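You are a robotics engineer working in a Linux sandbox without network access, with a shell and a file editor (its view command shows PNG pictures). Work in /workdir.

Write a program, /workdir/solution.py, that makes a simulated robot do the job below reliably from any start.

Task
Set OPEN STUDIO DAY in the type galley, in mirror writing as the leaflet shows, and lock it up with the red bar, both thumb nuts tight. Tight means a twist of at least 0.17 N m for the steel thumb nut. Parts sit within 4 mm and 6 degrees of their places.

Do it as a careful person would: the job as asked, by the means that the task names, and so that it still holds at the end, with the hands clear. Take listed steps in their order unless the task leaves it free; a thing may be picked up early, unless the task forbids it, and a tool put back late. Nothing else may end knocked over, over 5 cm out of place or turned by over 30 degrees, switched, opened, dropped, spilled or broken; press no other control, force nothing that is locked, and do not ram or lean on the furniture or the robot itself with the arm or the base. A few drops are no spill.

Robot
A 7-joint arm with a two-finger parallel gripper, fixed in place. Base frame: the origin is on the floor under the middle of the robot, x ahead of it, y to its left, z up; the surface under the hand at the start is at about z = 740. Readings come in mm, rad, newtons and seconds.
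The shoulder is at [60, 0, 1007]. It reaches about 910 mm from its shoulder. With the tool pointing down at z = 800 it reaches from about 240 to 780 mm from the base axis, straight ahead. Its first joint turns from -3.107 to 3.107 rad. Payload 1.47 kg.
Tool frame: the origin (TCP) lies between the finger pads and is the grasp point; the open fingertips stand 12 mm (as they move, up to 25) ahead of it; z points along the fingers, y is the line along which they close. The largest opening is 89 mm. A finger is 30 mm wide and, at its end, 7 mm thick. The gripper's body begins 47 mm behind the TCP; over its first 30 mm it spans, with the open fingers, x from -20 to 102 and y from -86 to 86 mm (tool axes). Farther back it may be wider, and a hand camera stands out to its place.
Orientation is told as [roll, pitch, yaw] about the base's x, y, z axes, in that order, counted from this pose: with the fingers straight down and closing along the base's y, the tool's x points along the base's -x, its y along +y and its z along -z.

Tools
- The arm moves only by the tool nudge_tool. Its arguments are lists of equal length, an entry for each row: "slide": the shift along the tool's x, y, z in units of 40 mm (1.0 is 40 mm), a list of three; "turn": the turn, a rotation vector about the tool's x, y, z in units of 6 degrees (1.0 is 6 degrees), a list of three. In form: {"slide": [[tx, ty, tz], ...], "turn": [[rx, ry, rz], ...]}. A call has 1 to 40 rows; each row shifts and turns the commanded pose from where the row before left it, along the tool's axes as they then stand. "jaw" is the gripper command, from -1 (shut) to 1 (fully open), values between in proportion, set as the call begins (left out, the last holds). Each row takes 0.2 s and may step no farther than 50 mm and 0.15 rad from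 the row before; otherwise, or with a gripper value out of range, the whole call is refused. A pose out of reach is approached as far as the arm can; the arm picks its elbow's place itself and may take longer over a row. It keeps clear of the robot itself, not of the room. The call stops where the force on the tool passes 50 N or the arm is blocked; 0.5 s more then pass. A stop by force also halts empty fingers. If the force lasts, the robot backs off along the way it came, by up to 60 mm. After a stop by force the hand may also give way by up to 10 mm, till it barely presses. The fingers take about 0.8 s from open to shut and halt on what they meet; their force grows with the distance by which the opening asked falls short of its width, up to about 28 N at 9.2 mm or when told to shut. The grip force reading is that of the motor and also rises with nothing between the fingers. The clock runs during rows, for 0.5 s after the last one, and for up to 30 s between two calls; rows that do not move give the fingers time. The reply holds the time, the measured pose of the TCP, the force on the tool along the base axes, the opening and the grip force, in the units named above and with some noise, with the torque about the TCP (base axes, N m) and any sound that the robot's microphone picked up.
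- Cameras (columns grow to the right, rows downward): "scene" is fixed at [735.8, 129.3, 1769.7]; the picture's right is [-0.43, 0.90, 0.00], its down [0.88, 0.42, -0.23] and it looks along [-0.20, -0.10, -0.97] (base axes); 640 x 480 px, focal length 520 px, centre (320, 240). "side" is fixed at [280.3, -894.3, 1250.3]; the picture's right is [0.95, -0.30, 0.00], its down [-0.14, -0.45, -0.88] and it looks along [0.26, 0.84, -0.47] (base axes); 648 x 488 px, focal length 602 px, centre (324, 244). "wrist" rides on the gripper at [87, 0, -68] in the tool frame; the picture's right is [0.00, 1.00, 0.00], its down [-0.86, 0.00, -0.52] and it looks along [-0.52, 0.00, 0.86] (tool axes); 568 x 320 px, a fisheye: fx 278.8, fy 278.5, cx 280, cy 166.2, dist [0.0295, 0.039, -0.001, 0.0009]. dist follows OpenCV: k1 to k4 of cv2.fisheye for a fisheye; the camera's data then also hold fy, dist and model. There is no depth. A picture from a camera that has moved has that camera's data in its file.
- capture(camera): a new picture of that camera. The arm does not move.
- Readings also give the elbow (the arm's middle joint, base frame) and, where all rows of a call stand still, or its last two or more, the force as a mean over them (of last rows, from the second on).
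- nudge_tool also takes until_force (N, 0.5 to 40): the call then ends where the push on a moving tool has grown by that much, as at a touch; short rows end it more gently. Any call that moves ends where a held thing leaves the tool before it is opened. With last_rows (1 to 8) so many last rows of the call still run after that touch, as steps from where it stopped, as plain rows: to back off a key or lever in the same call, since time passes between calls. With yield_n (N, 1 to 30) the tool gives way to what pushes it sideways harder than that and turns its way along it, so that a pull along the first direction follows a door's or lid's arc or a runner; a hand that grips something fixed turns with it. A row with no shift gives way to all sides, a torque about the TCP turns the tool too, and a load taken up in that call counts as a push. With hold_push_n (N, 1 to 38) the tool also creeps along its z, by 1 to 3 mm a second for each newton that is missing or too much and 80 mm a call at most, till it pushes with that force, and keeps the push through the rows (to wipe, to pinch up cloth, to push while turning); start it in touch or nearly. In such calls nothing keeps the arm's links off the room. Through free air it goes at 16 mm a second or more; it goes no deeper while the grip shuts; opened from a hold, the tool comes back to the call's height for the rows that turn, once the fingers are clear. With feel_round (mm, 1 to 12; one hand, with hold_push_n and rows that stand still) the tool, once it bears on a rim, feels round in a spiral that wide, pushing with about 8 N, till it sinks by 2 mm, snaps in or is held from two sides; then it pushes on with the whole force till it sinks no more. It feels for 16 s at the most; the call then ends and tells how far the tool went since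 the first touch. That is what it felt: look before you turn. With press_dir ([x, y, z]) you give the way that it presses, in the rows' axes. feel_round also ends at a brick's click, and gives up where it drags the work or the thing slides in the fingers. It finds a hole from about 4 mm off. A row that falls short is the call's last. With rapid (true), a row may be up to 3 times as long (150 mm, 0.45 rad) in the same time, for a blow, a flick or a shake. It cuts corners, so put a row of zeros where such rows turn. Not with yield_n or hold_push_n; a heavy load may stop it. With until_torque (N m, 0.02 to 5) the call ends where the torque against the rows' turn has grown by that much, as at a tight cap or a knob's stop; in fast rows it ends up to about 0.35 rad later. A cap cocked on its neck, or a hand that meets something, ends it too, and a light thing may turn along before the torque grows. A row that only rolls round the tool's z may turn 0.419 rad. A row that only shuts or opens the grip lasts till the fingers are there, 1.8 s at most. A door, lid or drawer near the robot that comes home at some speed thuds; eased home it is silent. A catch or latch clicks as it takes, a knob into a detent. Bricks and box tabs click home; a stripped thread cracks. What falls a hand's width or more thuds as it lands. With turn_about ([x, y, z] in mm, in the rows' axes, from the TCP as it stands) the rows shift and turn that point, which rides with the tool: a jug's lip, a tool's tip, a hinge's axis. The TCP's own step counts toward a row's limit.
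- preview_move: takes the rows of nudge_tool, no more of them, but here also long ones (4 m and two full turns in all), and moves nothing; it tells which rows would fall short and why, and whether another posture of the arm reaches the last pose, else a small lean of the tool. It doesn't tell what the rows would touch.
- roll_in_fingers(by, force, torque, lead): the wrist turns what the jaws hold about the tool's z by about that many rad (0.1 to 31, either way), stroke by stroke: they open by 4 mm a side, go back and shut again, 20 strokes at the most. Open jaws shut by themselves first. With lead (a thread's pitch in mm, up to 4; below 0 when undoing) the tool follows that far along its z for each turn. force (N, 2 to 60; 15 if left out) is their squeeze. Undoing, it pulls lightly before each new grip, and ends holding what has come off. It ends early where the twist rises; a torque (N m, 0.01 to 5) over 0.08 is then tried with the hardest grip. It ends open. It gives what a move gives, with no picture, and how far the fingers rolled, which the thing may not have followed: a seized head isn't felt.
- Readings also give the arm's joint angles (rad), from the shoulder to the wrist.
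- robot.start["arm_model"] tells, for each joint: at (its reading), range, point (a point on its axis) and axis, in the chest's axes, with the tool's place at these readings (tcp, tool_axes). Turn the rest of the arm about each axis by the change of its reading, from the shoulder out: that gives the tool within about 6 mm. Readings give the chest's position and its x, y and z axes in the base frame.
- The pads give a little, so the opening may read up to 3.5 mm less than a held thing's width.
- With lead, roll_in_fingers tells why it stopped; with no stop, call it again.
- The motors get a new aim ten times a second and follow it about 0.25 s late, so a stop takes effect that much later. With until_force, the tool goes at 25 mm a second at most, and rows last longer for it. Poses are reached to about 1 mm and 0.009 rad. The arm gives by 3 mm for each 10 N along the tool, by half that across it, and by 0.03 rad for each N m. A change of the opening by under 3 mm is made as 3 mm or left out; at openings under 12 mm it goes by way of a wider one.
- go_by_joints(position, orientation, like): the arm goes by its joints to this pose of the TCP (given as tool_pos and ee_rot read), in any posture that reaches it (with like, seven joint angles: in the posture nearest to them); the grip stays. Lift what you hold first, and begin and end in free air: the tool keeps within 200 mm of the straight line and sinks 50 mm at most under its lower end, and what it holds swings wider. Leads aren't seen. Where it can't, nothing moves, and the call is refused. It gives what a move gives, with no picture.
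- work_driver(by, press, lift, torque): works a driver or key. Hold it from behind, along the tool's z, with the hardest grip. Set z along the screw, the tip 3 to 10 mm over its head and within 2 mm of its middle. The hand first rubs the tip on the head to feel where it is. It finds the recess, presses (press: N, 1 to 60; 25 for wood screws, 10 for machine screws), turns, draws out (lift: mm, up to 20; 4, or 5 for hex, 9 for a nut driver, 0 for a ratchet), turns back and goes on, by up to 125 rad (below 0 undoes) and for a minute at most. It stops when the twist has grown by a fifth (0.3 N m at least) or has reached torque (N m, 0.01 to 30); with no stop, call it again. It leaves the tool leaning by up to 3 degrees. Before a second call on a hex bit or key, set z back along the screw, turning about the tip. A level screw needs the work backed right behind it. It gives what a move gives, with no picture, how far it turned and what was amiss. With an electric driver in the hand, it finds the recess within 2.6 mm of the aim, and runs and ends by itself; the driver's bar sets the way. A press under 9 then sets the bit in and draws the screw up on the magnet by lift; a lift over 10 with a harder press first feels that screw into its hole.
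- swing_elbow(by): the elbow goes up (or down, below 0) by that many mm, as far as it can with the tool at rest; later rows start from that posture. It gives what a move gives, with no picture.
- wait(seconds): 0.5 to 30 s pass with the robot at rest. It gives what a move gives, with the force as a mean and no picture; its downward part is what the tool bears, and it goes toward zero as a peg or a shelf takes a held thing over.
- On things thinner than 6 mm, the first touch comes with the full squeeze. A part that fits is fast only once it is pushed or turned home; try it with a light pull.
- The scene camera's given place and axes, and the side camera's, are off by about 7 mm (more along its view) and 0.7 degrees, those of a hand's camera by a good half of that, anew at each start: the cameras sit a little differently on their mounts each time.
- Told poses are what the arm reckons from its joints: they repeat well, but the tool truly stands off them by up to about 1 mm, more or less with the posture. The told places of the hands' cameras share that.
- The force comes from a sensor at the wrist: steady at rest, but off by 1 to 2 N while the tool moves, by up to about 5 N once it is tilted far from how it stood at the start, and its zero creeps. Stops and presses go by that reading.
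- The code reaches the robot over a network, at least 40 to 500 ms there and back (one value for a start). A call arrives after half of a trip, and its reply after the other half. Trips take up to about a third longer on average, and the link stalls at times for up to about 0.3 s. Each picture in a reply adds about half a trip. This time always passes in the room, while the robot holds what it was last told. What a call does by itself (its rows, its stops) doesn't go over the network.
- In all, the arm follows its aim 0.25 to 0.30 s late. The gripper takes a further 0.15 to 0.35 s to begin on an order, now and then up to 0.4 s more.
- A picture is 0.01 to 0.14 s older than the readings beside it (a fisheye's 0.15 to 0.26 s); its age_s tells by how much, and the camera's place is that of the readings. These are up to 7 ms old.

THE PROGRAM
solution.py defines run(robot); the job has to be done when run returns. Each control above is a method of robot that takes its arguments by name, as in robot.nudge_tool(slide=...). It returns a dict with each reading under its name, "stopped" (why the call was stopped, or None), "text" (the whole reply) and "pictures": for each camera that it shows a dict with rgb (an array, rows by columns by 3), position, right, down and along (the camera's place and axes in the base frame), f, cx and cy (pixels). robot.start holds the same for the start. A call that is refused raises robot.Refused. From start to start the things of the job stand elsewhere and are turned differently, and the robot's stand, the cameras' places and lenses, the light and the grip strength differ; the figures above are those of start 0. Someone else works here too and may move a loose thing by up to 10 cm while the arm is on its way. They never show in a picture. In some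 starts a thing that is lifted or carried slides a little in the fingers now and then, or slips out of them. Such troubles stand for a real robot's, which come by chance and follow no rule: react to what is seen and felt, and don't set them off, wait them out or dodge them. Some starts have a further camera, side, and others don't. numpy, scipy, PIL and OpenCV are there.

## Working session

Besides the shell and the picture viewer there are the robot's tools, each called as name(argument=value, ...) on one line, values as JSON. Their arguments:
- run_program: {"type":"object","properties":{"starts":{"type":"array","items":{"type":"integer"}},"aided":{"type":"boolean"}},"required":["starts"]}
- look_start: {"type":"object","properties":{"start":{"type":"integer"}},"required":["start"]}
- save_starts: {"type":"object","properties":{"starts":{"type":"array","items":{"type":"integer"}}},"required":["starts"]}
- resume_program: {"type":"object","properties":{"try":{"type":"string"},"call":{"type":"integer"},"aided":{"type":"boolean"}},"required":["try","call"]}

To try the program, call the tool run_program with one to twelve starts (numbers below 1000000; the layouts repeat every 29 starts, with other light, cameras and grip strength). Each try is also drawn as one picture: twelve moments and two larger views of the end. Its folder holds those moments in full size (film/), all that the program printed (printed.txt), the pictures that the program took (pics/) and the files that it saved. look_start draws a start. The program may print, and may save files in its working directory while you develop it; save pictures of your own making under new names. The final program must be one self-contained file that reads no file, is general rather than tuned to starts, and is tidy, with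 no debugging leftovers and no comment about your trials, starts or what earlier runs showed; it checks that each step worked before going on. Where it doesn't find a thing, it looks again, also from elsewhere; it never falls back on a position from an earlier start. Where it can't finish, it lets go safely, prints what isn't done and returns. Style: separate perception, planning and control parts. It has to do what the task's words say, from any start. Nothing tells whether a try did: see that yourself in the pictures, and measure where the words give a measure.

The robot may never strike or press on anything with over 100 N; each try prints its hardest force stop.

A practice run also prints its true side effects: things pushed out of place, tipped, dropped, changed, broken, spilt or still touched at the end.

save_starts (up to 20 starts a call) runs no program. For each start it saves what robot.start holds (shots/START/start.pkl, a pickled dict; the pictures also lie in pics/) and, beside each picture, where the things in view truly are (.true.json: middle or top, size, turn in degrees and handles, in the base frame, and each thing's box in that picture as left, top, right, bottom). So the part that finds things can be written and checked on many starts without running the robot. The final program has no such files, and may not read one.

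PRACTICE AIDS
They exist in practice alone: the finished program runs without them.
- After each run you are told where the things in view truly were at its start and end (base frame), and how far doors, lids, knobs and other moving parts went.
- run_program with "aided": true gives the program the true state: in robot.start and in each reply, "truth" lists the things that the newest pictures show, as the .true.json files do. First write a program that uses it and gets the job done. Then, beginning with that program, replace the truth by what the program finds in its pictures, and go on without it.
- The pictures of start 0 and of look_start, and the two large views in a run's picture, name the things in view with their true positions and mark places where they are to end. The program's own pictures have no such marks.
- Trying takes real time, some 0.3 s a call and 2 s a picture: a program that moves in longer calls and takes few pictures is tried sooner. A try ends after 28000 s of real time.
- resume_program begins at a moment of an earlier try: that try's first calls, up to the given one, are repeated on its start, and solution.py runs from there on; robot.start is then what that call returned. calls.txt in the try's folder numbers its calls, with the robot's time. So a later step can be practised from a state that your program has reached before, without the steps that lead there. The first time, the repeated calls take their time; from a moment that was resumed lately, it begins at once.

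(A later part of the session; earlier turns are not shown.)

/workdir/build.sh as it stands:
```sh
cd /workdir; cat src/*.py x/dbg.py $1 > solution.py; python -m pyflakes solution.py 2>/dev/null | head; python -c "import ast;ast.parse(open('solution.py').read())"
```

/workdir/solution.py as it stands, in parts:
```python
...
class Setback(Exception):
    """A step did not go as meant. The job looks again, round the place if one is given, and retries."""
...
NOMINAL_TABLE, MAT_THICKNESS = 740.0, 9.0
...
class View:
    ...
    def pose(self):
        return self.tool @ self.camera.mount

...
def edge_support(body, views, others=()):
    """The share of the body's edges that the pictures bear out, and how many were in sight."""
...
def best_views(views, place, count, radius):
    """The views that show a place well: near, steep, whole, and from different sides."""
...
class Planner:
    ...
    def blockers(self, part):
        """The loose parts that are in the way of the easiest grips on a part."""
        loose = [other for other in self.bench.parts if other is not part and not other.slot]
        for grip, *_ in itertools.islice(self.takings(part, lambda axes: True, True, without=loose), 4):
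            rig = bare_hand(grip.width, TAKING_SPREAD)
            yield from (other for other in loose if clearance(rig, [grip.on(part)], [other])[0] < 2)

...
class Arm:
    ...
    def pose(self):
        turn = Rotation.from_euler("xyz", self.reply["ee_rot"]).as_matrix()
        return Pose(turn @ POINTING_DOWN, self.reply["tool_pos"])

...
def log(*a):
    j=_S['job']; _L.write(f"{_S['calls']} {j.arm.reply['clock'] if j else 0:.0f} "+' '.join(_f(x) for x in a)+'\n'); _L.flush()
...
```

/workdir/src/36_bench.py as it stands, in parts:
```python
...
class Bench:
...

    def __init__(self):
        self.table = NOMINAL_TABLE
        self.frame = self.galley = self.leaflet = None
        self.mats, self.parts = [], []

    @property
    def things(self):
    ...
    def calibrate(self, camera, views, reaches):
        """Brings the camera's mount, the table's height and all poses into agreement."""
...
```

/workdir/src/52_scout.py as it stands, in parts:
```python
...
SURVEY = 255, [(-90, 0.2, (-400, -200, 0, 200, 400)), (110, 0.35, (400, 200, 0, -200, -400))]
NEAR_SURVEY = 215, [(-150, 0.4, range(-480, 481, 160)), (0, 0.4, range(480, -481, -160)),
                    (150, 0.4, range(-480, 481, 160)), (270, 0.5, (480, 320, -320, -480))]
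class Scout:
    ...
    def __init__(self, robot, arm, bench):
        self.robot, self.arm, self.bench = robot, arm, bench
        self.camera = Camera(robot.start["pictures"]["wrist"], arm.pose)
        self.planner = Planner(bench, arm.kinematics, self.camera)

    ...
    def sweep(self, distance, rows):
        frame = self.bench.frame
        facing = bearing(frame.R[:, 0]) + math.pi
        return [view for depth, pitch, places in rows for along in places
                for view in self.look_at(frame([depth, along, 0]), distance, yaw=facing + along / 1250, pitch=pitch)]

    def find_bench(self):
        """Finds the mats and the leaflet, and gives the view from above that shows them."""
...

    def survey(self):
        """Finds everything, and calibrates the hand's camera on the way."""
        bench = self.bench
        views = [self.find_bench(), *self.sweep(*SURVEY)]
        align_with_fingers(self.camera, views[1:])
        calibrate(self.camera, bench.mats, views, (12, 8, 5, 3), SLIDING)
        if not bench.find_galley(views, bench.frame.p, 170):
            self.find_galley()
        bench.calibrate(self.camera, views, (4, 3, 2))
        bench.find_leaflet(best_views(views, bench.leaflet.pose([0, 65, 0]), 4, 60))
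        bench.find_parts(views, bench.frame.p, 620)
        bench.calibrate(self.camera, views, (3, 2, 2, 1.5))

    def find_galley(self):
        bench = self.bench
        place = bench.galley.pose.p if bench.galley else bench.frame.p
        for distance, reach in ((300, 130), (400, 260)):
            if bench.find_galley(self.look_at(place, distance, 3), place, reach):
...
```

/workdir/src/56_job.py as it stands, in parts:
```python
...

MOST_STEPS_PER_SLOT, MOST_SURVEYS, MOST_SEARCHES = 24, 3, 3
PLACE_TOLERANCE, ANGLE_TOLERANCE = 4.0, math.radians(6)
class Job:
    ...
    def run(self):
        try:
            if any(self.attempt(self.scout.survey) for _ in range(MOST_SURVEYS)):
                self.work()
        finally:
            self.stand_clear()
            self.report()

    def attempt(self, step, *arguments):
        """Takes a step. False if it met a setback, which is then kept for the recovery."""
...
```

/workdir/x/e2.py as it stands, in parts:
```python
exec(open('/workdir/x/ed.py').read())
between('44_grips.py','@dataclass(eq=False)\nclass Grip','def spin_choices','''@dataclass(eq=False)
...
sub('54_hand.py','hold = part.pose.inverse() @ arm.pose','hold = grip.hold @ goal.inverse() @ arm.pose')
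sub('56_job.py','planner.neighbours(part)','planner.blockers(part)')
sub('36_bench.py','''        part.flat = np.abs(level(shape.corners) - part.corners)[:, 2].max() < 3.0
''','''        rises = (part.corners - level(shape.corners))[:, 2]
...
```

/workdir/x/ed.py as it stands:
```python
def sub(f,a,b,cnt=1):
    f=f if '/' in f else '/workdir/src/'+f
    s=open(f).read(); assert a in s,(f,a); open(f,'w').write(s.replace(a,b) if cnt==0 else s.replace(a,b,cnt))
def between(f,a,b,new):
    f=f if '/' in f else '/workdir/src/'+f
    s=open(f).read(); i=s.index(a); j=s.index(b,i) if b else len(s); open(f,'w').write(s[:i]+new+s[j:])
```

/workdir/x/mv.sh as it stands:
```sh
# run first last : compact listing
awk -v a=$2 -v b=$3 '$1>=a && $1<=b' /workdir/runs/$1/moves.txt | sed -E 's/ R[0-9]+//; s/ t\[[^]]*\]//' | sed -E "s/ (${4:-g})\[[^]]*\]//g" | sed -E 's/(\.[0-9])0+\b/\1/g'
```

```bash
cd /workdir && cat src/30_views.py | head -75; sed -n '/^def align_with_fingers/,$p' src/32_fitting.py | head -70
```

```text
# =============================================================================
# Perception: pictures
# =============================================================================

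LUMA = np.float32([0.3, 0.55, 0.15])
HUES = {WOOD: (24, 15, 0.3), BROWN: (60, 15, 0.24), RED: (88, 14, 0.6), BRASS: (8, 9, 0.5), MAT: (-80, 30, 0.12)}
STANDS_OUT = np.zeros((len(MATERIALS), 3), np.float32)
STANDS_OUT[[WOOD, INK, BROWN, RED, BRASS, MAT, DARK]] = [
    [1, 0, -1], [-1, 0, 1], [0.72, -1, 0], [0.8, -1, 0], [0.5, 0.5, -1], [-1, 0.5, -0.5], -LUMA]
EDGE_BINS = 8


def ramp(value, low, high):
    return np.clip((value - low) / (high - low), 0, 1)


def blur(image, sigma):
    return cv2.GaussianBlur(image, (0, 0), sigma)


def sample(image, uv):
    uv = uv.astype(np.float32)
    return cv2.remap(image, uv[..., 0], uv[..., 1], cv2.INTER_LINEAR, borderMode=cv2.BORDER_REPLICATE)


def likeness(colour, material):
    """From 0 to 1: how well each pixel's hue and saturation suit a coloured material."""
    logs = np.log(colour + 6)
    red, yellow = logs[..., 0] - logs[..., 1], logs[..., 1] - logs[..., 2]
    hue, spread, saturation = HUES[material]
    miss = (np.degrees(np.arctan2(red, yellow)) - hue) / spread
    return np.exp(-0.25 * miss ** 4) * ramp(np.hypot(red, yellow), saturation / 2, saturation)


class Camera:
    """A lens, its white balance, and its place on whatever carries it."""

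    def __init__(self, picture, carrier):
        self.focal = np.array([picture["f"], picture.get("fy", picture["f"])])
        self.centre = np.array([picture["cx"], picture["cy"]])
        self.distortion = picture.get("dist")
        self.size = np.array(picture["rgb"].shape[1::-1])
        axes = Rotation.from_matrix(np.array([picture[key] for key in ("right", "down", "along")]).T)
        self.mount = carrier.inverse() @ Pose(axes.as_matrix(), picture["position"])
        pixels = picture["rgb"].reshape(-1, 3).astype(np.float32) + 1
        pixels = pixels[pixels.max(1) < 250]
        pale = pixels[pixels.min(1) >= np.percentile(pixels.min(1), 75)]
        self.balance = np.median(pale[:, 1:2] / pale, 0)

    def _spread(self, angle):
        """Distance from the picture's centre, in focal lengths, of a ray at this angle."""
        if self.distortion is None:
            return np.tan(np.minimum(angle, 1.5))
        return angle * np.polyval([*self.distortion[::-1], 1], angle * angle)

    def project(self, points):
        off_axis = np.hypot(points[..., 0], points[..., 1]) + 1e-9
        spread = self._spread(np.arctan2(off_axis, points[..., 2]))
        return points[..., :2] * (spread / off_axis)[..., None] * self.focal + self.centre

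    def rays(self):
        plane = (np.stack(np.meshgrid(*map(np.arange, self.size)), -1) - self.centre) / self.focal
        angles = np.linspace(0, 1.4, 500)
        angle = np.interp(np.linalg.norm(plane, axis=-1), self._spread(angles), angles)
        return np.dstack([unit(plane) * np.sin(angle)[..., None], np.cos(angle)])


@dataclass(eq=False)
class Body:
    shape: Shape
    pose: Pose

    @property
    def name(self):
def align_with_fingers(camera, views):
    """Shifts the camera's mount across its line of sight until the fingertips stand where it sees them."""
    opening = np.median([view.opening for view in views])
    still = View(camera, {"rgb": np.mean([view.colour for view in views], 0) / camera.balance}, Pose(), opening)
    across = np.array([[*Y, 0, 0, 0], [*unit(np.cross(Y, camera.mount.p)), 0, 0, 0]]).T
    starts = [across @ shift for shift in itertools.product(range(-8, 9, 4), repeat=2)]
    camera.mount = camera.mount.shifted(-refit(Body(finger_marks(opening), Pose()), [still], across, (), starts)[0].p)


def calibrate(camera, bodies, views, reaches, freedom=FREE):
    """Adjusts the camera's mount together with the bodies; the fingertips tie it to the tool."""
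    for reach in reaches:
        groups = [match_edges(views, body, reach, bodies) for body in bodies]
        tips = [match for view in views
                for match in match_edges([view], Body(finger_marks(view.opening), view.tool), min(2 * reach, 5))]
        for _ in range(2):
            normal, pull, steps = stiffness(150), np.zeros(6), []
            for match in tips:
                miss, _, slope = match.equations()
                normal, pull = normal + slope.T @ slope, pull + slope.T @ miss
            for body, matches in zip(bodies, groups):
                if matches:
                    miss, own, slope = map(np.concatenate, zip(*(match.equations() for match in matches)))
                    own_normal = freedom.T @ (own.T @ own + stiffness(body.shape.radius)) @ freedom
                    step = freedom @ np.linalg.solve(own_normal, freedom.T @ own.T @ np.c_[miss, slope])
                    normal, pull = normal + slope.T @ (slope - own @ step[:, 1:]), pull + slope.T @ (miss - own @ step[:, 0])
                    steps.append((body, step))
            twist = -np.linalg.solve(normal, pull)
            camera.mount = camera.mount @ twisted(Pose(), twist)
            for body, step in steps:
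                body.pose = twisted(body.pose, -step @ np.r_[1, twist])
```

```bash
cd /workdir && cat > x/e3.py <<'E'
exec(open('/workdir/x/ed.py').read())
sub('36_bench.py','''    def __init__(self):
        self.table = NOMINAL_TABLE
''','''    def __init__(self):
        self.forget()

    def forget(self):
        self.table = NOMINAL_TABLE
''')
sub('52_scout.py','''        self.planner = Planner(bench''','''        self.told_mount = self.camera.mount
        self.planner = Planner(bench''')
sub('52_scout.py','''    def survey(self):
        """Finds everything, and calibrates the hand's camera on the way."""
        bench = self.bench
        views = [self.find_bench(), *self.sweep(*SURVEY)]
''','''    def survey(self, sweep):
        """Finds everything afresh, and calibrates the hand's camera on the way."""
        bench, self.camera.mount = self.bench, self.told_mount
        bench.forget()
        views = [self.find_bench(), *self.sweep(*sweep)]
''')
sub('52_scout.py','''        bench.calibrate(self.camera, views, (3, 2, 2, 1.5))
''','''        bench.calibrate(self.camera, views, (3, 2, 2, 1.5))
        support, _ = edge_support(bench.galley, best_views(views, bench.galley.pose.p, 4, 100), bench.parts)
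        log("survey support", support, bench.table)
        if support < 0.4 or abs(bench.table - NOMINAL_TABLE) > 6:
            raise Setback("the pictures of the bench do not agree")
''')
sub('56_job.py','any(self.attempt(self.scout.survey) for _ in range(MOST_SURVEYS))','any(self.attempt(self.scout.survey, sweep) for sweep in (SURVEY, NEAR_SURVEY, SURVEY))')
sub('56_job.py','MOST_STEPS_PER_SLOT, MOST_SURVEYS, MOST_SEARCHES = 24, 3, 3','MOST_STEPS_PER_SLOT, MOST_SEARCHES = 24, 3')
E
python x/e3.py && bash build.sh && python -c "import ast;ast.parse(open('solution.py').read())"
cat > x/sum.sh <<'E'
# summary of a batch: per start survey line, setbacks, end offsets
for d in /workdir/runs/$1_start*; do echo "## $(basename $d) $(grep -h 'survey support' $d/log.txt | awk '{printf "%s/%s ",$5,$6}') $(grep -h SURVEY $d/log.txt | sed -E 's/.*(missing .*) real.*/\1/') $(grep -h DONE $d/log.txt | cut -d' ' -f1,2,5,7)"; grep -h "rearrange\|CRASH\|REFUSED" $d/log.txt | awk '{printf "%s:%s%s ",$1,$5,($NF=="True"?"":"~")}'; echo; done
E
```

```text
(no output)
```

run_program(starts=[32,35,36,37,38,39,40,41,42,43,44,46], aided=true)

```text
start 32: the program ran to its end; ended at 1439 s after 674 calls; force stops 0; side effects: none; picture: runs/023_start32/film.png
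truly, at the start (base frame, mm): type galley middle [519.0, -102.0, 753.0], turned -6.0 degrees; wood letter o sort middle [663.0, 49.0, 759.0], turned 34.0 degrees; wood letter p sort middle [667.0, 189.0, 761.0], turned -93.0 degrees; wood letter e sort middle [597.0, 88.0, 761.0], turned -57.0 degrees; wood letter n sort middle [515.0, 106.0, 761.0], turned -35.0 degrees; narrow spacing quad middle [568.0, -278.0, 757.0], turned -86.0 degrees; wood reglet middle [381.0, 144.0, 757.0], turned 68.0 degrees; wood letter s sort middle [568.0, 296.0, 761.0], turned -95.0 degrees; wood letter t sort middle [681.0, 117.0, 761.0], turned 14.0 degrees; wood letter u sort middle [512.0, 343.0, 759.0], turned -28.0 degrees; wood letter d sort middle [644.0, 296.0, 761.0], turned -86.0 degrees; wood letter i sort middle [736.0, -412.0, 752.0], turned -86.0 degrees; wood letter o sort middle [701.0, -266.0, 756.0], turned 5.0 degrees; wood reglet middle [495.0, -331.0, 757.0], turned -89.0 degrees; wood letter d sort middle [739.0, -353.0, 752.0], turned 114.0 degrees; wood letter a sort middle [568.0, 228.0, 761.0], turned -94.0 degrees
truly, at the end (base frame, mm): type galley middle [518.0, -102.0, 753.0], turned -7.0 degrees; wood letter o sort middle [589.0, -47.0, 758.0], turned -7.0 degrees; wood letter p sort middle [560.0, -44.0, 758.0], turned -7.0 degrees; wood letter e sort middle [535.0, -41.0, 758.0], turned -7.0 degrees; wood letter n sort middle [506.0, -37.0, 758.0], turned -7.0 degrees; narrow spacing quad middle [469.0, -33.0, 754.0], turned -7.0 degrees; wood reglet middle [523.0, -66.0, 754.0], turned -7.0 degrees; wood letter s sort middle [585.0, -100.0, 758.0], turned 173.0 degrees; wood letter t sort middle [558.0, -96.0, 758.0], turned -7.0 degrees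; wood letter u sort middle [531.0, -93.0, 758.0], turned -7.0 degrees; wood letter d sort middle [502.0, -90.0, 758.0], turned -7.0 degrees; wood letter i sort middle [480.0, -87.0, 758.0], turned 173.0 degrees; wood letter o sort middle [457.0, -85.0, 758.0], turned 173.0 degrees; wood reglet middle [516.0, -118.0, 754.0], turned -7.0 degrees; wood letter d sort middle [578.0, -152.0, 758.0], turned -7.0 degrees; wood letter a sort middle [546.0, -148.0, 758.0], turned -7.0 degrees
The forme is set and locked up.

start 35: the program ran to its end; ended at 1547 s after 704 calls; force stops 0; side effects: none; picture: runs/023_start35/film.png
truly, at the start (base frame, mm): type galley middle [610.0, -89.0, 753.0], turned -179.0 degrees; wood letter o sort middle [715.0, 85.0, 761.0], turned -114.0 degrees; wood letter p sort middle [697.0, 233.0, 761.0], turned -95.0 degrees; wood letter e sort middle [617.0, 132.0, 761.0], turned -44.0 degrees; wood letter n sort middle [543.0, 77.0, 761.0], turned 85.0 degrees; narrow spacing quad middle [614.0, -281.0, 757.0], turned -89.0 degrees; wood reglet middle [460.0, 152.0, 757.0], turned 62.0 degrees; wood letter s sort middle [576.0, 315.0, 761.0], turned -86.0 degrees; wood letter t sort middle [694.0, 165.0, 761.0], turned -95.0 degrees; wood letter u sort middle [700.0, 349.0, 758.0], turned 105.0 degrees; wood letter d sort middle [433.0, 309.0, 761.0], turned -140.0 degrees; wood letter i sort middle [771.0, -407.0, 752.0], turned -24.0 degrees; wood letter o sort middle [742.0, -287.0, 758.0], turned 145.0 degrees; wood reglet middle [547.0, -288.0, 757.0], turned -72.0 degrees; wood letter d sort middle [713.0, -363.0, 761.0], turned 43.0 degrees; wood letter a sort middle [638.0, 242.0, 761.0], turned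 -96.0 degrees
truly, at the end (base frame, mm): type galley middle [610.0, -89.0, 753.0], turned -179.0 degrees; wood letter o sort middle [547.0, -152.0, 758.0], turned -179.0 degrees; wood letter p sort middle [576.0, -152.0, 758.0], turned -179.0 degrees; wood letter e sort middle [602.0, -152.0, 758.0], turned -179.0 degrees; wood letter n sort middle [630.0, -151.0, 758.0], turned 1.0 degrees; narrow spacing quad middle [668.0, -151.0, 754.0], turned 1.0 degrees; wood reglet middle [610.0, -125.0, 754.0], turned 1.0 degrees; wood letter s sort middle [544.0, -99.0, 758.0], turned -179.0 degrees; wood letter t sort middle [571.0, -99.0, 758.0], turned -179.0 degrees; wood letter u sort middle [598.0, -99.0, 758.0], turned -179.0 degrees; wood letter d sort middle [628.0, -99.0, 758.0], turned -179.0 degrees; wood letter i sort middle [650.0, -98.0, 758.0], turned 1.0 degrees; wood letter o sort middle [673.0, -98.0, 758.0], turned -179.0 degrees; wood reglet middle [610.0, -72.0, 754.0], turned 1.0 degrees; wood letter d sort middle [545.0, -47.0, 758.0], turned -179.0 degrees; wood letter a sort middle [577.0, -46.0, 758.0], turned -179.0 degrees
Setback: the O slipped out.
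Setback: the A slipped out.
The forme is set and locked up.

start 36: the program ran to its end; ended at 2074 s after 866 calls; force stops 0; side effects: none; picture: runs/023_start36/film.png
truly, at the start (base frame, mm): type galley middle [651.0, -62.0, 753.0], turned 176.0 degrees; wood letter o sort middle [718.0, 217.0, 761.0], turned 6.0 degrees; wood letter p sort middle [419.0, 362.0, 759.0], turned 60.0 degrees; wood letter e sort middle [667.0, 383.0, 761.0], turned 96.0 degrees; wood letter n sort middle [529.0, 156.0, 761.0], turned -106.0 degrees; narrow spacing quad middle [618.0, -232.0, 757.0], turned -87.0 degrees; wood reglet middle [468.0, 158.0, 757.0], turned -80.0 degrees; wood letter s sort middle [555.0, 284.0, 761.0], turned 76.0 degrees; wood letter t sort middle [674.0, 155.0, 761.0], turned 141.0 degrees; wood letter u sort middle [597.0, 164.0, 761.0], turned 94.0 degrees; wood letter d sort middle [481.0, 271.0, 761.0], turned 105.0 degrees; wood letter i sort middle [725.0, -419.0, 761.0], turned 19.0 degrees; wood letter o sort middle [733.0, -221.0, 761.0], turned -25.0 degrees; wood reglet middle [517.0, -269.0, 757.0], turned 90.0 degrees; wood letter d sort middle [694.0, -293.0, 761.0], turned -87.0 degrees; wood letter a sort middle [618.0, 278.0, 761.0], turned -94.0 degrees
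truly, at the end (base frame, mm): type galley middle [650.0, -63.0, 753.0], turned 176.0 degrees; wood letter o sort middle [582.0, -121.0, 758.0], turned -4.0 degrees; wood letter p sort middle [612.0, -123.0, 758.0], turned 176.0 degrees; wood letter e sort middle [637.0, -124.0, 758.0], turned 176.0 degrees; wood letter n sort middle [666.0, -126.0, 758.0], turned 176.0 degrees; narrow spacing quad middle [704.0, -129.0, 754.0], turned -4.0 degrees; wood reglet middle [649.0, -99.0, 754.0], turned 176.0 degrees; wood letter s sort middle [584.0, -68.0, 758.0], turned 176.0 degrees; wood letter t sort middle [610.0, -70.0, 758.0], turned 176.0 degrees; wood letter u sort middle [638.0, -72.0, 758.0], turned 176.0 degrees; wood letter d sort middle [667.0, -74.0, 758.0], turned 176.0 degrees; wood letter i sort middle [689.0, -75.0, 758.0], turned -4.0 degrees; wood letter o sort middle [712.0, -77.0, 758.0], turned 176.0 degrees; wood reglet middle [652.0, -46.0, 754.0], turned 176.0 degrees; wood letter d sort middle [588.0, -15.0, 758.0], turned 176.0 degrees; wood letter a sort middle [620.0, -18.0, 758.0], turned 176.0 degrees
Setback: the E slipped out.
Setback: the E is not where it was.
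Setback: the U slipped out.
Setback: the nut sits askew in the fingers.
The forme is set and locked up.

start 37: the program ran to its end; ended at 1572 s after 722 calls; force stops 0; side effects: none; picture: runs/023_start37/film.png
truly, at the start (base frame, mm): type galley middle [643.0, -148.0, 753.0], turned -89.0 degrees; wood letter o sort middle [558.0, 109.0, 761.0], turned -129.0 degrees; wood letter p sort middle [707.0, 181.0, 761.0], turned 0.0 degrees; wood letter e sort middle [709.0, 134.0, 761.0], turned -96.0 degrees; wood letter n sort middle [449.0, 88.0, 761.0], turned 26.0 degrees; narrow spacing quad middle [618.0, -332.0, 757.0], turned -87.0 degrees; wood reglet middle [496.0, 47.0, 757.0], turned -93.0 degrees; wood letter s sort middle [622.0, 214.0, 761.0], turned -156.0 degrees; wood letter t sort middle [705.0, 26.0, 761.0], turned 17.0 degrees; wood letter u sort middle [623.0, 299.0, 759.0], turned -38.0 degrees; wood letter d sort middle [734.0, 268.0, 761.0], turned 148.0 degrees; wood letter i sort middle [703.0, -511.0, 761.0], turned 73.0 degrees; wood letter o sort middle [694.0, -325.0, 761.0], turned -93.0 degrees; wood reglet middle [545.0, -385.0, 757.0], turned -90.0 degrees; wood letter d sort middle [703.0, -412.0, 761.0], turned -71.0 degrees; wood letter a sort middle [417.0, 207.0, 758.0], turned -94.0 degrees
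truly, at the end (base frame, mm): type galley middle [643.0, -148.0, 753.0], turned -89.0 degrees; wood letter o sort middle [706.0, -211.0, 758.0], turned -89.0 degrees; wood letter p sort middle [706.0, -182.0, 758.0], turned -89.0 degrees; wood letter e sort middle [706.0, -156.0, 758.0], turned -89.0 degrees; wood letter n sort middle [705.0, -127.0, 758.0], turned 91.0 degrees; narrow spacing quad middle [705.0, -88.0, 754.0], turned -89.0 degrees; wood reglet middle [679.0, -147.0, 754.0], turned -89.0 degrees; wood letter s sort middle [653.0, -213.0, 758.0], turned 91.0 degrees; wood letter t sort middle [653.0, -187.0, 758.0], turned -89.0 degrees; wood letter u sort middle [653.0, -159.0, 758.0], turned -89.0 degrees; wood letter d sort middle [653.0, -130.0, 758.0], turned -89.0 degrees; wood letter i sort middle [652.0, -108.0, 758.0], turned 91.0 degrees; wood letter o sort middle [652.0, -85.0, 758.0], turned -89.0 degrees; wood reglet middle [626.0, -149.0, 754.0], turned -89.0 degrees; wood letter d sort middle [601.0, -213.0, 758.0], turned -89.0 degrees; wood letter a sort middle [600.0, -181.0, 758.0], turned -89.0 degrees
Setback: the fingers met something on the way down.
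The forme is set and locked up.

start 38: the program ran to its end; ended at 1460 s after 607 calls; force stops 0; side effects: none; picture: runs/023_start38/film.png
truly, at the start (base frame, mm): type galley middle [398.0, 409.0, 753.0], turned -138.0 degrees; wood letter o sort middle [243.0, 559.0, 761.0], turned -157.0 degrees; wood letter p sort middle [87.0, 510.0, 761.0], turned -90.0 degrees; wood letter e sort middle [196.0, 598.0, 761.0], turned 140.0 degrees; wood letter n sort middle [212.0, 484.0, 761.0], turned -44.0 degrees; narrow spacing quad middle [503.0, 315.0, 757.0], turned 59.0 degrees; wood reglet middle [175.0, 400.0, 757.0], turned 144.0 degrees; wood letter s sort middle [86.0, 625.0, 761.0], turned -130.0 degrees; wood letter t sort middle [322.0, 572.0, 761.0], turned -167.0 degrees; wood letter u sort middle [1.0, 515.0, 758.0], turned -3.0 degrees; wood letter d sort middle [139.0, 718.0, 761.0], turned 130.0 degrees; wood letter i sort middle [734.0, 226.0, 761.0], turned -49.0 degrees; wood letter o sort middle [612.0, 376.0, 757.0], turned -108.0 degrees; wood reglet middle [509.0, 192.0, 757.0], turned -45.0 degrees; wood letter d sort middle [641.0, 278.0, 761.0], turned -17.0 degrees; wood letter a sort middle [170.0, 634.0, 761.0], turned -49.0 degrees
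truly, at the end (base frame, mm): type galley middle [397.0, 408.0, 753.0], turned -137.0 degrees; wood letter o sort middle [392.0, 319.0, 758.0], turned -137.0 degrees; wood letter p sort middle [414.0, 339.0, 758.0], turned -137.0 degrees; wood letter e sort middle [432.0, 356.0, 758.0], turned -137.0 degrees; wood letter n sort middle [453.0, 376.0, 758.0], turned -137.0 degrees; narrow spacing quad middle [482.0, 402.0, 754.0], turned 43.0 degrees; wood reglet middle [422.0, 382.0, 754.0], turned 43.0 degrees; wood letter s sort middle [355.0, 357.0, 758.0], turned -137.0 degrees; wood letter t sort middle [375.0, 375.0, 758.0], turned -137.0 degrees; wood letter u sort middle [395.0, 393.0, 758.0], turned -137.0 degrees; wood letter d sort middle [416.0, 413.0, 758.0], turned -137.0 degrees; wood letter i sort middle [433.0, 428.0, 758.0], turned 43.0 degrees; wood letter o sort middle [449.0, 443.0, 758.0], turned 43.0 degrees; wood reglet middle [385.0, 420.0, 754.0], turned 43.0 degrees; wood letter d sort middle [320.0, 396.0, 758.0], turned -137.0 degrees; wood letter a sort middle [343.0, 418.0, 758.0], turned -137.0 degrees
The forme is set and locked up.

start 39: the program ran to its end; ended at 1484 s after 710 calls; force stops 0; side effects: none; picture: runs/023_start39/film.png
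truly, at the start (base frame, mm): type galley middle [616.0, -87.0, 753.0], turned -93.0 degrees; wood letter o sort middle [699.0, 86.0, 761.0], turned 47.0 degrees; wood letter p sort middle [694.0, 228.0, 761.0], turned -93.0 degrees; wood letter e sort middle [542.0, 160.0, 761.0], turned -90.0 degrees; wood letter n sort middle [542.0, 92.0, 761.0], turned -89.0 degrees; narrow spacing quad middle [588.0, -278.0, 757.0], turned -101.0 degrees; wood reglet middle [427.0, 126.0, 757.0], turned -116.0 degrees; wood letter s sort middle [610.0, 316.0, 761.0], turned -123.0 degrees; wood letter t sort middle [728.0, 168.0, 761.0], turned -28.0 degrees; wood letter u sort middle [616.0, 93.0, 761.0], turned 50.0 degrees; wood letter d sort middle [712.0, 311.0, 761.0], turned 36.0 degrees; wood letter i sort middle [768.0, -387.0, 752.0], turned -97.0 degrees; wood letter o sort middle [705.0, -261.0, 761.0], turned 118.0 degrees; wood reglet middle [545.0, -335.0, 757.0], turned -90.0 degrees; wood letter d sort middle [680.0, -329.0, 761.0], turned -66.0 degrees; wood letter a sort middle [630.0, 227.0, 761.0], turned 155.0 degrees
truly, at the end (base frame, mm): type galley middle [616.0, -87.0, 753.0], turned -93.0 degrees; wood letter o sort middle [676.0, -154.0, 758.0], turned 87.0 degrees; wood letter p sort middle [677.0, -124.0, 758.0], turned -93.0 degrees; wood letter e sort middle [678.0, -99.0, 758.0], turned -93.0 degrees; wood letter n sort middle [680.0, -70.0, 758.0], turned -93.0 degrees; narrow spacing quad middle [681.0, -32.0, 754.0], turned -93.0 degrees; wood reglet middle [652.0, -88.0, 754.0], turned -93.0 degrees; wood letter s sort middle [623.0, -153.0, 758.0], turned -93.0 degrees; wood letter t sort middle [624.0, -126.0, 758.0], turned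 -93.0 degrees; wood letter u sort middle [626.0, -99.0, 758.0], turned -93.0 degrees; wood letter d sort middle [627.0, -70.0, 758.0], turned -93.0 degrees; wood letter i sort middle [628.0, -48.0, 758.0], turned 87.0 degrees; wood letter o sort middle [629.0, -25.0, 758.0], turned -93.0 degrees; wood reglet middle [600.0, -86.0, 754.0], turned -93.0 degrees; wood letter d sort middle [570.0, -150.0, 758.0], turned -92.0 degrees; wood letter a sort middle [572.0, -117.0, 758.0], turned -93.0 degrees
Setback: the O does not go down into the galley.
The forme is set and locked up.

start 40: the program ran to its end; ended at 1590 s after 693 calls; force stops 0; side effects: none; picture: runs/023_start40/film.png
truly, at the start (base frame, mm): type galley middle [568.0, -62.0, 753.0], turned -176.0 degrees; wood letter o sort middle [695.0, 115.0, 761.0], turned 78.0 degrees; wood letter p sort middle [514.0, 284.0, 761.0], turned -138.0 degrees; wood letter e sort middle [755.0, 147.0, 761.0], turned -173.0 degrees; wood letter n sort middle [583.0, 119.0, 761.0], turned 10.0 degrees; narrow spacing quad middle [673.0, -205.0, 757.0], turned -6.0 degrees; wood reglet middle [492.0, 165.0, 757.0], turned -79.0 degrees; wood letter s sort middle [637.0, 347.0, 761.0], turned -6.0 degrees; wood letter t sort middle [644.0, 167.0, 761.0], turned -174.0 degrees; wood letter u sort middle [570.0, 396.0, 757.0], turned 87.0 degrees; wood letter d sort middle [692.0, 363.0, 761.0], turned 126.0 degrees; wood letter i sort middle [764.0, -412.0, 761.0], turned 157.0 degrees; wood letter o sort middle [727.0, -217.0, 761.0], turned 4.0 degrees; wood reglet middle [589.0, -266.0, 757.0], turned 97.0 degrees; wood letter d sort middle [833.0, -304.0, 752.0], turned 60.0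 degrees; wood letter a sort middle [668.0, 278.0, 761.0], turned -94.0 degrees
truly, at the end (base frame, mm): type galley middle [568.0, -63.0, 753.0], turned -177.0 degrees; wood letter o sort middle [508.0, -129.0, 758.0], turned 4.0 degrees; wood letter p sort middle [537.0, -127.0, 758.0], turned -176.0 degrees; wood letter e sort middle [563.0, -125.0, 758.0], turned -176.0 degrees; wood letter n sort middle [591.0, -124.0, 758.0], turned 4.0 degrees; narrow spacing quad middle [629.0, -121.0, 754.0], turned 4.0 degrees; wood reglet middle [571.0, -99.0, 754.0], turned -176.0 degrees; wood letter s sort middle [503.0, -76.0, 758.0], turned 4.0 degrees; wood letter t sort middle [529.0, -75.0, 758.0], turned -176.0 degrees; wood letter u sort middle [557.0, -73.0, 758.0], turned -176.0 degrees; wood letter d sort middle [586.0, -71.0, 758.0], turned -176.0 degrees; wood letter i sort middle [608.0, -70.0, 758.0], turned -176.0 degrees; wood letter o sort middle [632.0, -68.0, 758.0], turned 4.0 degrees; wood reglet middle [567.0, -46.0, 754.0], turned -176.0 degrees; wood letter d sort middle [501.0, -24.0, 758.0], turned -177.0 degrees; wood letter a sort middle [533.0, -22.0, 758.0], turned -176.0 degrees
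Setback: the D slipped out.
The forme is set and locked up.

start 41: the program ran to its end; ended at 573 s after 292 calls; force stops 0; side effects: none; picture: runs/023_start41/film.png
truly, at the start (base frame, mm): type galley middle [552.0, -43.0, 753.0], turned -91.0 degrees; wood letter o sort middle [688.0, 147.0, 761.0], turned -3.0 degrees; wood letter p sort middle [592.0, 363.0, 761.0], turned 18.0 degrees; wood letter e sort middle [496.0, 178.0, 761.0], turned -85.0 degrees; wood letter n sort middle [373.0, 161.0, 758.0], turned 55.0 degrees; narrow spacing quad middle [568.0, -232.0, 757.0], turned -87.0 degrees; wood reglet middle [423.0, 216.0, 757.0], turned -88.0 degrees; wood letter s sort middle [372.0, 330.0, 759.0], turned 128.0 degrees; wood letter t sort middle [633.0, 115.0, 761.0], turned 128.0 degrees; wood letter u sort middle [659.0, 206.0, 761.0], turned -43.0 degrees; wood letter d sort middle [680.0, 352.0, 761.0], turned 175.0 degrees; wood letter i sort middle [672.0, -370.0, 761.0], turned -17.0 degrees; wood letter o sort middle [644.0, -225.0, 761.0], turned -93.0 degrees; wood reglet middle [495.0, -285.0, 757.0], turned -90.0 degrees; wood letter d sort middle [657.0, -298.0, 761.0], turned -167.0 degrees; wood letter a sort middle [611.0, 283.0, 761.0], turned -157.0 degrees
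truly, at the end (base frame, mm): type galley middle [552.0, -43.0, 753.0], turned -91.0 degrees; wood letter o sort middle [614.0, -108.0, 758.0], turned -91.0 degrees; wood letter p sort middle [614.0, -78.0, 758.0], turned -91.0 degrees; wood letter e sort middle [614.0, -53.0, 758.0], turned -91.0 degrees; wood letter n sort middle [615.0, -24.0, 758.0], turned -91.0 degrees; narrow spacing quad middle [615.0, 14.0, 754.0], turned -91.0 degrees; wood reglet middle [588.0, -44.0, 754.0], turned -91.0 degrees; wood letter s sort middle [548.0, -109.0, 758.0], turned 90.0 degrees; wood letter t sort middle [548.0, -83.0, 758.0], turned -90.0 degrees; wood letter u sort middle [548.0, -55.0, 758.0], turned -90.0 degrees; wood letter d sort middle [549.0, -26.0, 758.0], turned -90.0 degrees; wood letter i sort middle [672.0, -370.0, 761.0], turned -17.0 degrees; wood letter o sort middle [644.0, -225.0, 761.0], turned -93.0 degrees; wood reglet middle [495.0, -285.0, 757.0], turned -90.0 degrees; wood letter d sort middle [657.0, -298.0, 761.0], turned -167.0 degrees; wood letter a sort middle [611.0, 283.0, 761.0], turned -157.0 degrees
Setback: the arm stopped short: out of reach.
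Setback: found no free way.
Setback: found no free way.
Setback: found no free way.
Setback: found no free way.
Setback: found no free way.
Setback: found no free way.
Setback: found no free way.
Setback: found no free way.
Setback: found no free way.
Setback: found no free way.
Setback: found no free way.
Setback: the arm stopped short: out of reach.
Not done: the I of line 3 is not set; the O of line 3 is not set; the reglet of line 4 is not set; the D of line 5 is not set; the A of line 5 is not set; the Y of line 5 is not set; the wide quad of line 5 is not set; the red bar of line 6 is not set; the nut of line 7 is not set; the nut of line 7 is not set; the S of line 3 is 14 mm off its place; the T of line 3 is 15 mm off its place; the U of line 3 is 14 mm off its place; the D of line 3 is 13 mm off its place.

start 42: the program ran to its end; ended at 1476 s after 591 calls; force stops 0; side effects: none; picture: runs/023_start42/film.png
truly, at the start (base frame, mm): type galley middle [515.0, -90.0, 753.0], turned -90.0 degrees; wood letter o sort middle [640.0, 85.0, 761.0], turned -80.0 degrees; wood letter p sort middle [587.0, 232.0, 761.0], turned -88.0 degrees; wood letter e sort middle [325.0, 345.0, 752.0], turned -119.0 degrees; wood letter n sort middle [538.0, 96.0, 761.0], turned -53.0 degrees; narrow spacing quad middle [521.0, -242.0, 757.0], turned 20.0 degrees; wood reglet middle [345.0, 85.0, 757.0], turned -78.0 degrees; wood letter s sort middle [329.0, 262.0, 761.0], turned 62.0 degrees; wood letter t sort middle [613.0, 142.0, 761.0], turned -174.0 degrees; wood letter u sort middle [451.0, 120.0, 761.0], turned -162.0 degrees; wood letter d sort middle [606.0, 294.0, 761.0], turned 32.0 degrees; wood letter i sort middle [661.0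, -427.0, 752.0], turned 100.0 degrees; wood letter o sort middle [639.0, -271.0, 758.0], turned 93.0 degrees; wood reglet middle [441.0, -339.0, 757.0], turned -88.0 degrees; wood letter d sort middle [570.0, -333.0, 761.0], turned 163.0 degrees; wood letter a sort middle [471.0, 250.0, 761.0], turned 20.0 degrees
truly, at the end (base frame, mm): type galley middle [514.0, -90.0, 753.0], turned -90.0 degrees; wood letter o sort middle [577.0, -154.0, 758.0], turned -90.0 degrees; wood letter p sort middle [577.0, -124.0, 758.0], turned -90.0 degrees; wood letter e sort middle [577.0, -99.0, 758.0], turned -90.0 degrees; wood letter n sort middle [577.0, -70.0, 758.0], turned -90.0 degrees; narrow spacing quad middle [577.0, -32.0, 754.0], turned 90.0 degrees; wood reglet middle [550.0, -89.0, 754.0], turned -90.0 degrees; wood letter s sort middle [524.0, -156.0, 758.0], turned -90.0 degrees; wood letter t sort middle [524.0, -129.0, 758.0], turned -90.0 degrees; wood letter u sort middle [524.0, -102.0, 758.0], turned -90.0 degrees; wood letter d sort middle [524.0, -73.0, 758.0], turned -90.0 degrees; wood letter i sort middle [524.0, -51.0, 758.0], turned -90.0 degrees; wood letter o sort middle [524.0, -28.0, 758.0], turned 90.0 degrees; wood reglet middle [498.0, -91.0, 754.0], turned -90.0 degrees; wood letter d sort middle [472.0, -155.0, 758.0], turned -90.0 degrees; wood letter a sort middle [471.0, -123.0, 758.0], turned -90.0 degrees
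The forme is set and locked up.

start 43: the program ran to its end; ended at 1610 s after 671 calls; force stops 0; side effects: none; picture: runs/023_start43/film.png
truly, at the start (base frame, mm): type galley middle [515.0, -40.0, 753.0], turned -90.0 degrees; wood letter o sort middle [338.0, 93.0, 758.0], turned -116.0 degrees; wood letter p sort middle [500.0, 285.0, 761.0], turned 39.0 degrees; wood letter e sort middle [613.0, 230.0, 761.0], turned 87.0 degrees; wood letter n sort middle [539.0, 191.0, 761.0], turned 121.0 degrees; narrow spacing quad middle [502.0, -210.0, 757.0], turned 26.0 degrees; wood reglet middle [365.0, 215.0, 757.0], turned -90.0 degrees; wood letter s sort middle [334.0, 339.0, 761.0], turned -99.0 degrees; wood letter t sort middle [632.0, 114.0, 761.0], turned 156.0 degrees; wood letter u sort middle [548.0, 127.0, 761.0], turned -19.0 degrees; wood letter d sort middle [569.0, 320.0, 761.0], turned 80.0 degrees; wood letter i sort middle [631.0, -360.0, 761.0], turned -87.0 degrees; wood letter o sort middle [626.0, -199.0, 761.0], turned 29.0 degrees; wood reglet middle [445.0, -285.0, 757.0], turned -90.0 degrees; wood letter d sort middle [652.0, -305.0, 756.0], turned -178.0 degrees; wood letter a sort middle [474.0, 360.0, 761.0], turned 123.0 degrees
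truly, at the end (base frame, mm): type galley middle [515.0, -40.0, 753.0], turned -90.0 degrees; wood letter o sort middle [577.0, -104.0, 758.0], turned -90.0 degrees; wood letter p sort middle [577.0, -75.0, 758.0], turned -90.0 degrees; wood letter e sort middle [577.0, -49.0, 758.0], turned -90.0 degrees; wood letter n sort middle [577.0, -20.0, 758.0], turned 90.0 degrees; narrow spacing quad middle [577.0, 19.0, 754.0], turned 90.0 degrees; wood reglet middle [551.0, -40.0, 754.0], turned -90.0 degrees; wood letter s sort middle [524.0, -106.0, 758.0], turned 90.0 degrees; wood letter t sort middle [524.0, -79.0, 758.0], turned -90.0 degrees; wood letter u sort middle [525.0, -52.0, 758.0], turned -90.0 degrees; wood letter d sort middle [525.0, -22.0, 758.0], turned -90.0 degrees; wood letter i sort middle [525.0, 0.0, 758.0], turned -90.0 degrees; wood letter o sort middle [525.0, 23.0, 758.0], turned 90.0 degrees; wood reglet middle [498.0, -40.0, 754.0], turned -90.0 degrees; wood letter d sort middle [472.0, -105.0, 758.0], turned -90.0 degrees; wood letter a sort middle [472.0, -73.0, 758.0], turned -90.0 degrees
Setback: the I has slid too far in the fingers.
Setback: the O has slid too far in the fingers.
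Setback: the nut slipped out.
The forme is set and locked up.

start 44: the program ran to its end; ended at 1399 s after 644 calls; force stops 0; side effects: none; picture: runs/023_start44/film.png
truly, at the start (base frame, mm): type galley middle [591.0, 13.0, 753.0], turned -90.0 degrees; wood letter o sort middle [553.0, 204.0, 761.0], turned 145.0 degrees; wood letter p sort middle [635.0, 290.0, 761.0], turned -19.0 degrees; wood letter e sort middle [542.0, 260.0, 761.0], turned -90.0 degrees; wood letter n sort middle [423.0, 146.0, 758.0], turned -11.0 degrees; narrow spacing quad middle [618.0, -182.0, 757.0], turned -87.0 degrees; wood reglet middle [465.0, 265.0, 757.0], turned -90.0 degrees; wood letter s sort middle [495.0, 422.0, 761.0], turned 97.0 degrees; wood letter t sort middle [620.0, 211.0, 761.0], turned 140.0 degrees; wood letter u sort middle [687.0, 182.0, 761.0], turned -179.0 degrees; wood letter d sort middle [563.0, 379.0, 761.0], turned 91.0 degrees; wood letter i sort middle [749.0, -369.0, 757.0], turned 59.0 degrees; wood letter o sort middle [712.0, -140.0, 761.0], turned -115.0 degrees; wood reglet middle [569.0, -240.0, 757.0], turned -87.0 degrees; wood letter d sort middle [721.0, -258.0, 761.0], turned 73.0 degrees; wood letter a sort middle [663.0, 379.0, 761.0], turned 101.0 degrees
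truly, at the end (base frame, mm): type galley middle [590.0, 13.0, 753.0], turned -90.0 degrees; wood letter o sort middle [652.0, -52.0, 758.0], turned -90.0 degrees; wood letter p sort middle [652.0, -22.0, 758.0], turned -90.0 degrees; wood letter e sort middle [653.0, 3.0, 758.0], turned -90.0 degrees; wood letter n sort middle [653.0, 32.0, 758.0], turned 90.0 degrees; narrow spacing quad middle [653.0, 69.0, 754.0], turned -90.0 degrees; wood reglet middle [626.0, 12.0, 754.0], turned -90.0 degrees; wood letter s sort middle [600.0, -53.0, 758.0], turned 90.0 degrees; wood letter t sort middle [600.0, -27.0, 758.0], turned -90.0 degrees; wood letter u sort middle [600.0, 1.0, 758.0], turned -90.0 degrees; wood letter d sort middle [600.0, 30.0, 758.0], turned -90.0 degrees; wood letter i sort middle [600.0, 52.0, 758.0], turned -90.0 degrees; wood letter o sort middle [601.0, 76.0, 758.0], turned -90.0 degrees; wood reglet middle [574.0, 12.0, 754.0], turned -90.0 degrees; wood letter d sort middle [547.0, -52.0, 758.0], turned -90.0 degrees; wood letter a sort middle [547.0, -20.0, 758.0], turned -90.0 degrees
Setback: the D is not where it was.
The forme is set and locked up.

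start 46: the program ran to its end; ended at 793 s after 362 calls; force stops 0; side effects: none; picture: runs/023_start46/film.png
truly, at the start (base frame, mm): type galley middle [509.0, -131.0, 753.0], turned -6.0 degrees; wood letter o sort middle [446.0, 297.0, 757.0], turned 94.0 degrees; wood letter p sort middle [594.0, 178.0, 761.0], turned -93.0 degrees; wood letter e sort middle [426.0, 33.0, 761.0], turned 176.0 degrees; wood letter n sort middle [500.0, 54.0, 761.0], turned -70.0 degrees; narrow spacing quad middle [503.0, -329.0, 757.0], turned -3.0 degrees; wood reglet middle [311.0, 67.0, 748.0], turned 88.0 degrees; wood letter s sort middle [388.0, 237.0, 761.0], turned -142.0 degrees; wood letter t sort middle [634.0, 121.0, 761.0], turned 70.0 degrees; wood letter u sort middle [579.0, 34.0, 761.0], turned -113.0 degrees; wood letter d sort middle [607.0, 235.0, 761.0], turned 122.0 degrees; wood letter i sort middle [661.0, -465.0, 752.0], turned 21.0 degrees; wood letter o sort middle [624.0, -291.0, 761.0], turned -86.0 degrees; wood reglet middle [441.0, -346.0, 757.0], turned 80.0 degrees; wood letter d sort middle [594.0, -393.0, 761.0], turned -87.0 degrees; wood letter a sort middle [518.0, 178.0, 761.0], turned -94.0 degrees
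truly, at the end (base frame, mm): type galley middle [509.0, -131.0, 753.0], turned -6.0 degrees; wood letter o sort middle [578.0, -91.0, 758.0], turned -6.0 degrees; wood letter p sort middle [548.0, -88.0, 758.0], turned -6.0 degrees; wood letter e sort middle [523.0, -86.0, 758.0], turned -6.0 degrees; wood letter n sort middle [494.0, -83.0, 758.0], turned -6.0 degrees; narrow spacing quad middle [455.0, -85.0, 754.0], turned -5.0 degrees; wood reglet middle [311.0, 67.0, 748.0], turned 88.0 degrees; wood letter s sort middle [388.0, 237.0, 761.0], turned -142.0 degrees; wood letter t sort middle [634.0, 121.0, 761.0], turned 70.0 degrees; wood letter u sort middle [579.0, 34.0, 761.0], turned -113.0 degrees; wood letter d sort middle [607.0, 235.0, 761.0], turned 122.0 degrees; wood letter i sort middle [661.0, -465.0, 752.0], turned 21.0 degrees; wood letter o sort middle [624.0, -291.0, 761.0], turned -86.0 degrees; wood reglet middle [441.0, -346.0, 757.0], turned 80.0 degrees; wood letter d sort middle [594.0, -393.0, 761.0], turned -87.0 degrees; wood letter a sort middle [518.0, 178.0, 761.0], turned -94.0 degrees
Setback: the fingers met something on the way down.
Setback: the fingers met something on the way down.
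Setback: the fingers met something on the way down.
Setback: the fingers met something on the way down.
Setback: the fingers met something on the way down.
Setback: the fingers met something on the way down.
Setback: the fingers met something on the way down.
Setback: the fingers met something on the way down.
Setback: the fingers met something on the way down.
Setback: the fingers met something on the way down.
Setback: the fingers met something on the way down.
Setback: the fingers met something on the way down.
Not done: the reglet of line 2 is not set; the S of line 3 is not set; the T of line 3 is not set; the U of line 3 is not set; the D of line 3 is not set; the I of line 3 is not set; the O of line 3 is not set; the reglet of line 4 is not set; the D of line 5 is not set; the A of line 5 is not set; the Y of line 5 is not set; the wide quad of line 5 is not set; the red bar of line 6 is not set; the nut of line 7 is not set; the nut of line 7 is not set; the O of line 1 is 15 mm off its place; the P of line 1 is 16 mm off its place; the E of line 1 is 16 mm off its place; the N of line 1 is 16 mm off its place; the narrow quad of line 1 is 22 mm off its place.
```

```bash
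cd /workdir; bash x/sum.sh 023; grep -n "PRINT" -B8 runs/023_start41/log.txt | head -24 | cut -c1-200; bash x/mv.sh 023_start41 280 292 g | cut -c1-150
```

```text
## 023_start32 0.79/740.05  missing {} 674 1439 2069.08 96.66
169:T 252:I 301:O~ 369:D 
## 023_start35 0.79/740.68  missing {} 704 1547 2289.78 104.99
187:U~ 252:I 303:O~ 390:D 
## 023_start36 0.78/740.53  missing {} 866 2074 2635.52 145.36
101:E 117:E 147:E 313:U 342:U 365:U 426:I 478:O~ 
## 023_start37 0.66/740.53  missing {} 722 1572 2218.79 117.04
74:P~ 272:D~ 311:I 407:D 454:A~ 
## 023_start38 0.79/739.61  missing {} 607 1460 2128.19 90.64
209:D 277:O~ 
## 023_start39 0.76/740.28  missing {} 710 1484 2228.67 95.66
101:narrow 244:D 283:I 
## 023_start40 0.80/740.22  missing {} 693 1590 2219.95 113.61
43:P 81:E 232:U~ 271:D 304:I 400:D 609:nut 
## 023_start41 0.72/740.09  missing {} 292 572 961.27 87.03
89:N~ 
## 023_start42 0.72/739.63  missing {} 591 1475 2078.19 89.04
224:I 274:O~ 
## 023_start43 0.69/740.53  missing {} 671 1610 2214.98 102.21
379:D~ 
## 023_start44 0.70/741.27  missing {'narrow quad': 1} 644 1399 2066.26 97.05
248:I~ 495:nut 
## 023_start46 0.73/740.51  missing {'I': 1} 362 793 1099.33 107.59

203-278 540 set D [1.54 -13.19 0.000] 0.008
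204-281 547 view 57
205-283 552 view 58
206-285 558 view 59
207-285 558 == slot 10 I [672.43 -368.32 761.97] 3.06
208-287 562 KEY out of reach, approached as far as the arm can row 2 (row 2: the arm is stretched; short by 8.0 mm and 0.035 rad)
209-288 563 KEY out of reach, approached as far as the arm can row 1 (row 1: the arm is stretched; short by 6.0 mm and 0.017 rad)
210-289 564 KEY out of reach, approached as far as the arm can row 1 (row 1: the arm is stretched; short by 5.0 mm and 0.017 rad)
211:289 565 PRINT Setback: the arm stopped short: out of reach.
212-289 565 == slot 10 I [672.43 -368.32 761.97] 3.06
213:289 565 PRINT Setback: found no free way.
214-289 565 == slot 10 I [672.43 -368.32 761.97] 3.06
215:289 565 PRINT Setback: found no free way.
216-289 565 == slot 10 I [672.43 -368.32 761.97] 3.06
217:289 565 PRINT Setback: found no free way.
218-289 565 == slot 10 I [672.43 -368.32 761.97] 3.06
219:289 565 PRINT Setback: found no free way.
220-289 565 == slot 10 I [672.43 -368.32 761.97] 3.06
221:289 565 PRINT Setback: found no free way.
222-289 565 == slot 10 I [672.43 -368.32 761.97] 3.06
223:289 565 PRINT Setback: found no free way.
224-289 565 == slot 10 I [672.43 -368.32 761.97] 3.06
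225:289 565 PRINT Setback: found no free way.
226-289 565 == slot 10 I [672.43 -368.32 761.97] 3.06
280 547 nudge [630.9 -345.8 848.6] r[-0.002 0.25 2.6] f[0.0 -0.1 -0.4] w20.0 j[-0.25 0.65 -0.36 1.59 0.34 0.7 -0.21] n18 
282 552 nudge [655.0 -373.0 859.0] r[0.21 -0.28 -1.21] f[0.4 -0.4 -0.9] w20.0 j[-0.66 0.68 0.126 1.52 -0.117 0.59 -2.45] n20 
284 558 nudge [651.4 -358.2 858.0] r[-0.002 -0.002 2.6] f[0.0 0.3 0.0] w20.0 j[-0.39 0.95 -0.31 0.96 0.27 1.27 -0.117] n22 
286 562 nudge [651.5 -358.1 857.9] r[-0.002 -0.002 2.6] f[0.2 0.2 0.0] w58.0 j[-0.39 0.95 -0.31 0.96 0.27 1.26 -0.119] n1 
287 563 nudge [679.5 -370.0 832.0] r[0.009 0.002 2.81] f[0.2 0.3 -0.1] w58.0 j[-0.48 1.28 -0.25 0.41 0.24 1.46 -0.25] n3 
288 564 nudge [679.6 -369.8 829.9] r[0.009 0.002 2.82] f[0.1 0.4 0.1] w58.0 j[-0.48 1.28 -0.25 0.42 0.24 1.45 -0.26] n2 
289 565 nudge [680.8 -369.1 829.4] r[0.009 0.002 2.83] f[0.2 0.1 0.3] w58.0 j[-0.49 1.31 -0.25 0.37 0.24 1.47 -0.27] n2 
290 569 nudge [678.6 -367.9 840.6] r[0.009 0.002 2.83] f[0.4 0.1 -0.1] w58.0 j[-0.49 1.22 -0.166 0.51 0.148 1.42 -0.26] n3 
291 571 nudge [678.8 -366.9 854.1] r[0.009 0.004 2.83] f[0.3 0.4 0.1] w58.0 j[-0.5 1.24 -0.140 0.42 0.124 1.48 -0.25] n3 
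292 572 nudge [677.6 -366.2 863.4] r[0.010 0.005 2.83] f[0.2 0.4 0.0] w58.0 j[-0.5 1.2 -0.120 0.47 0.105 1.47 -0.24] n3 
```

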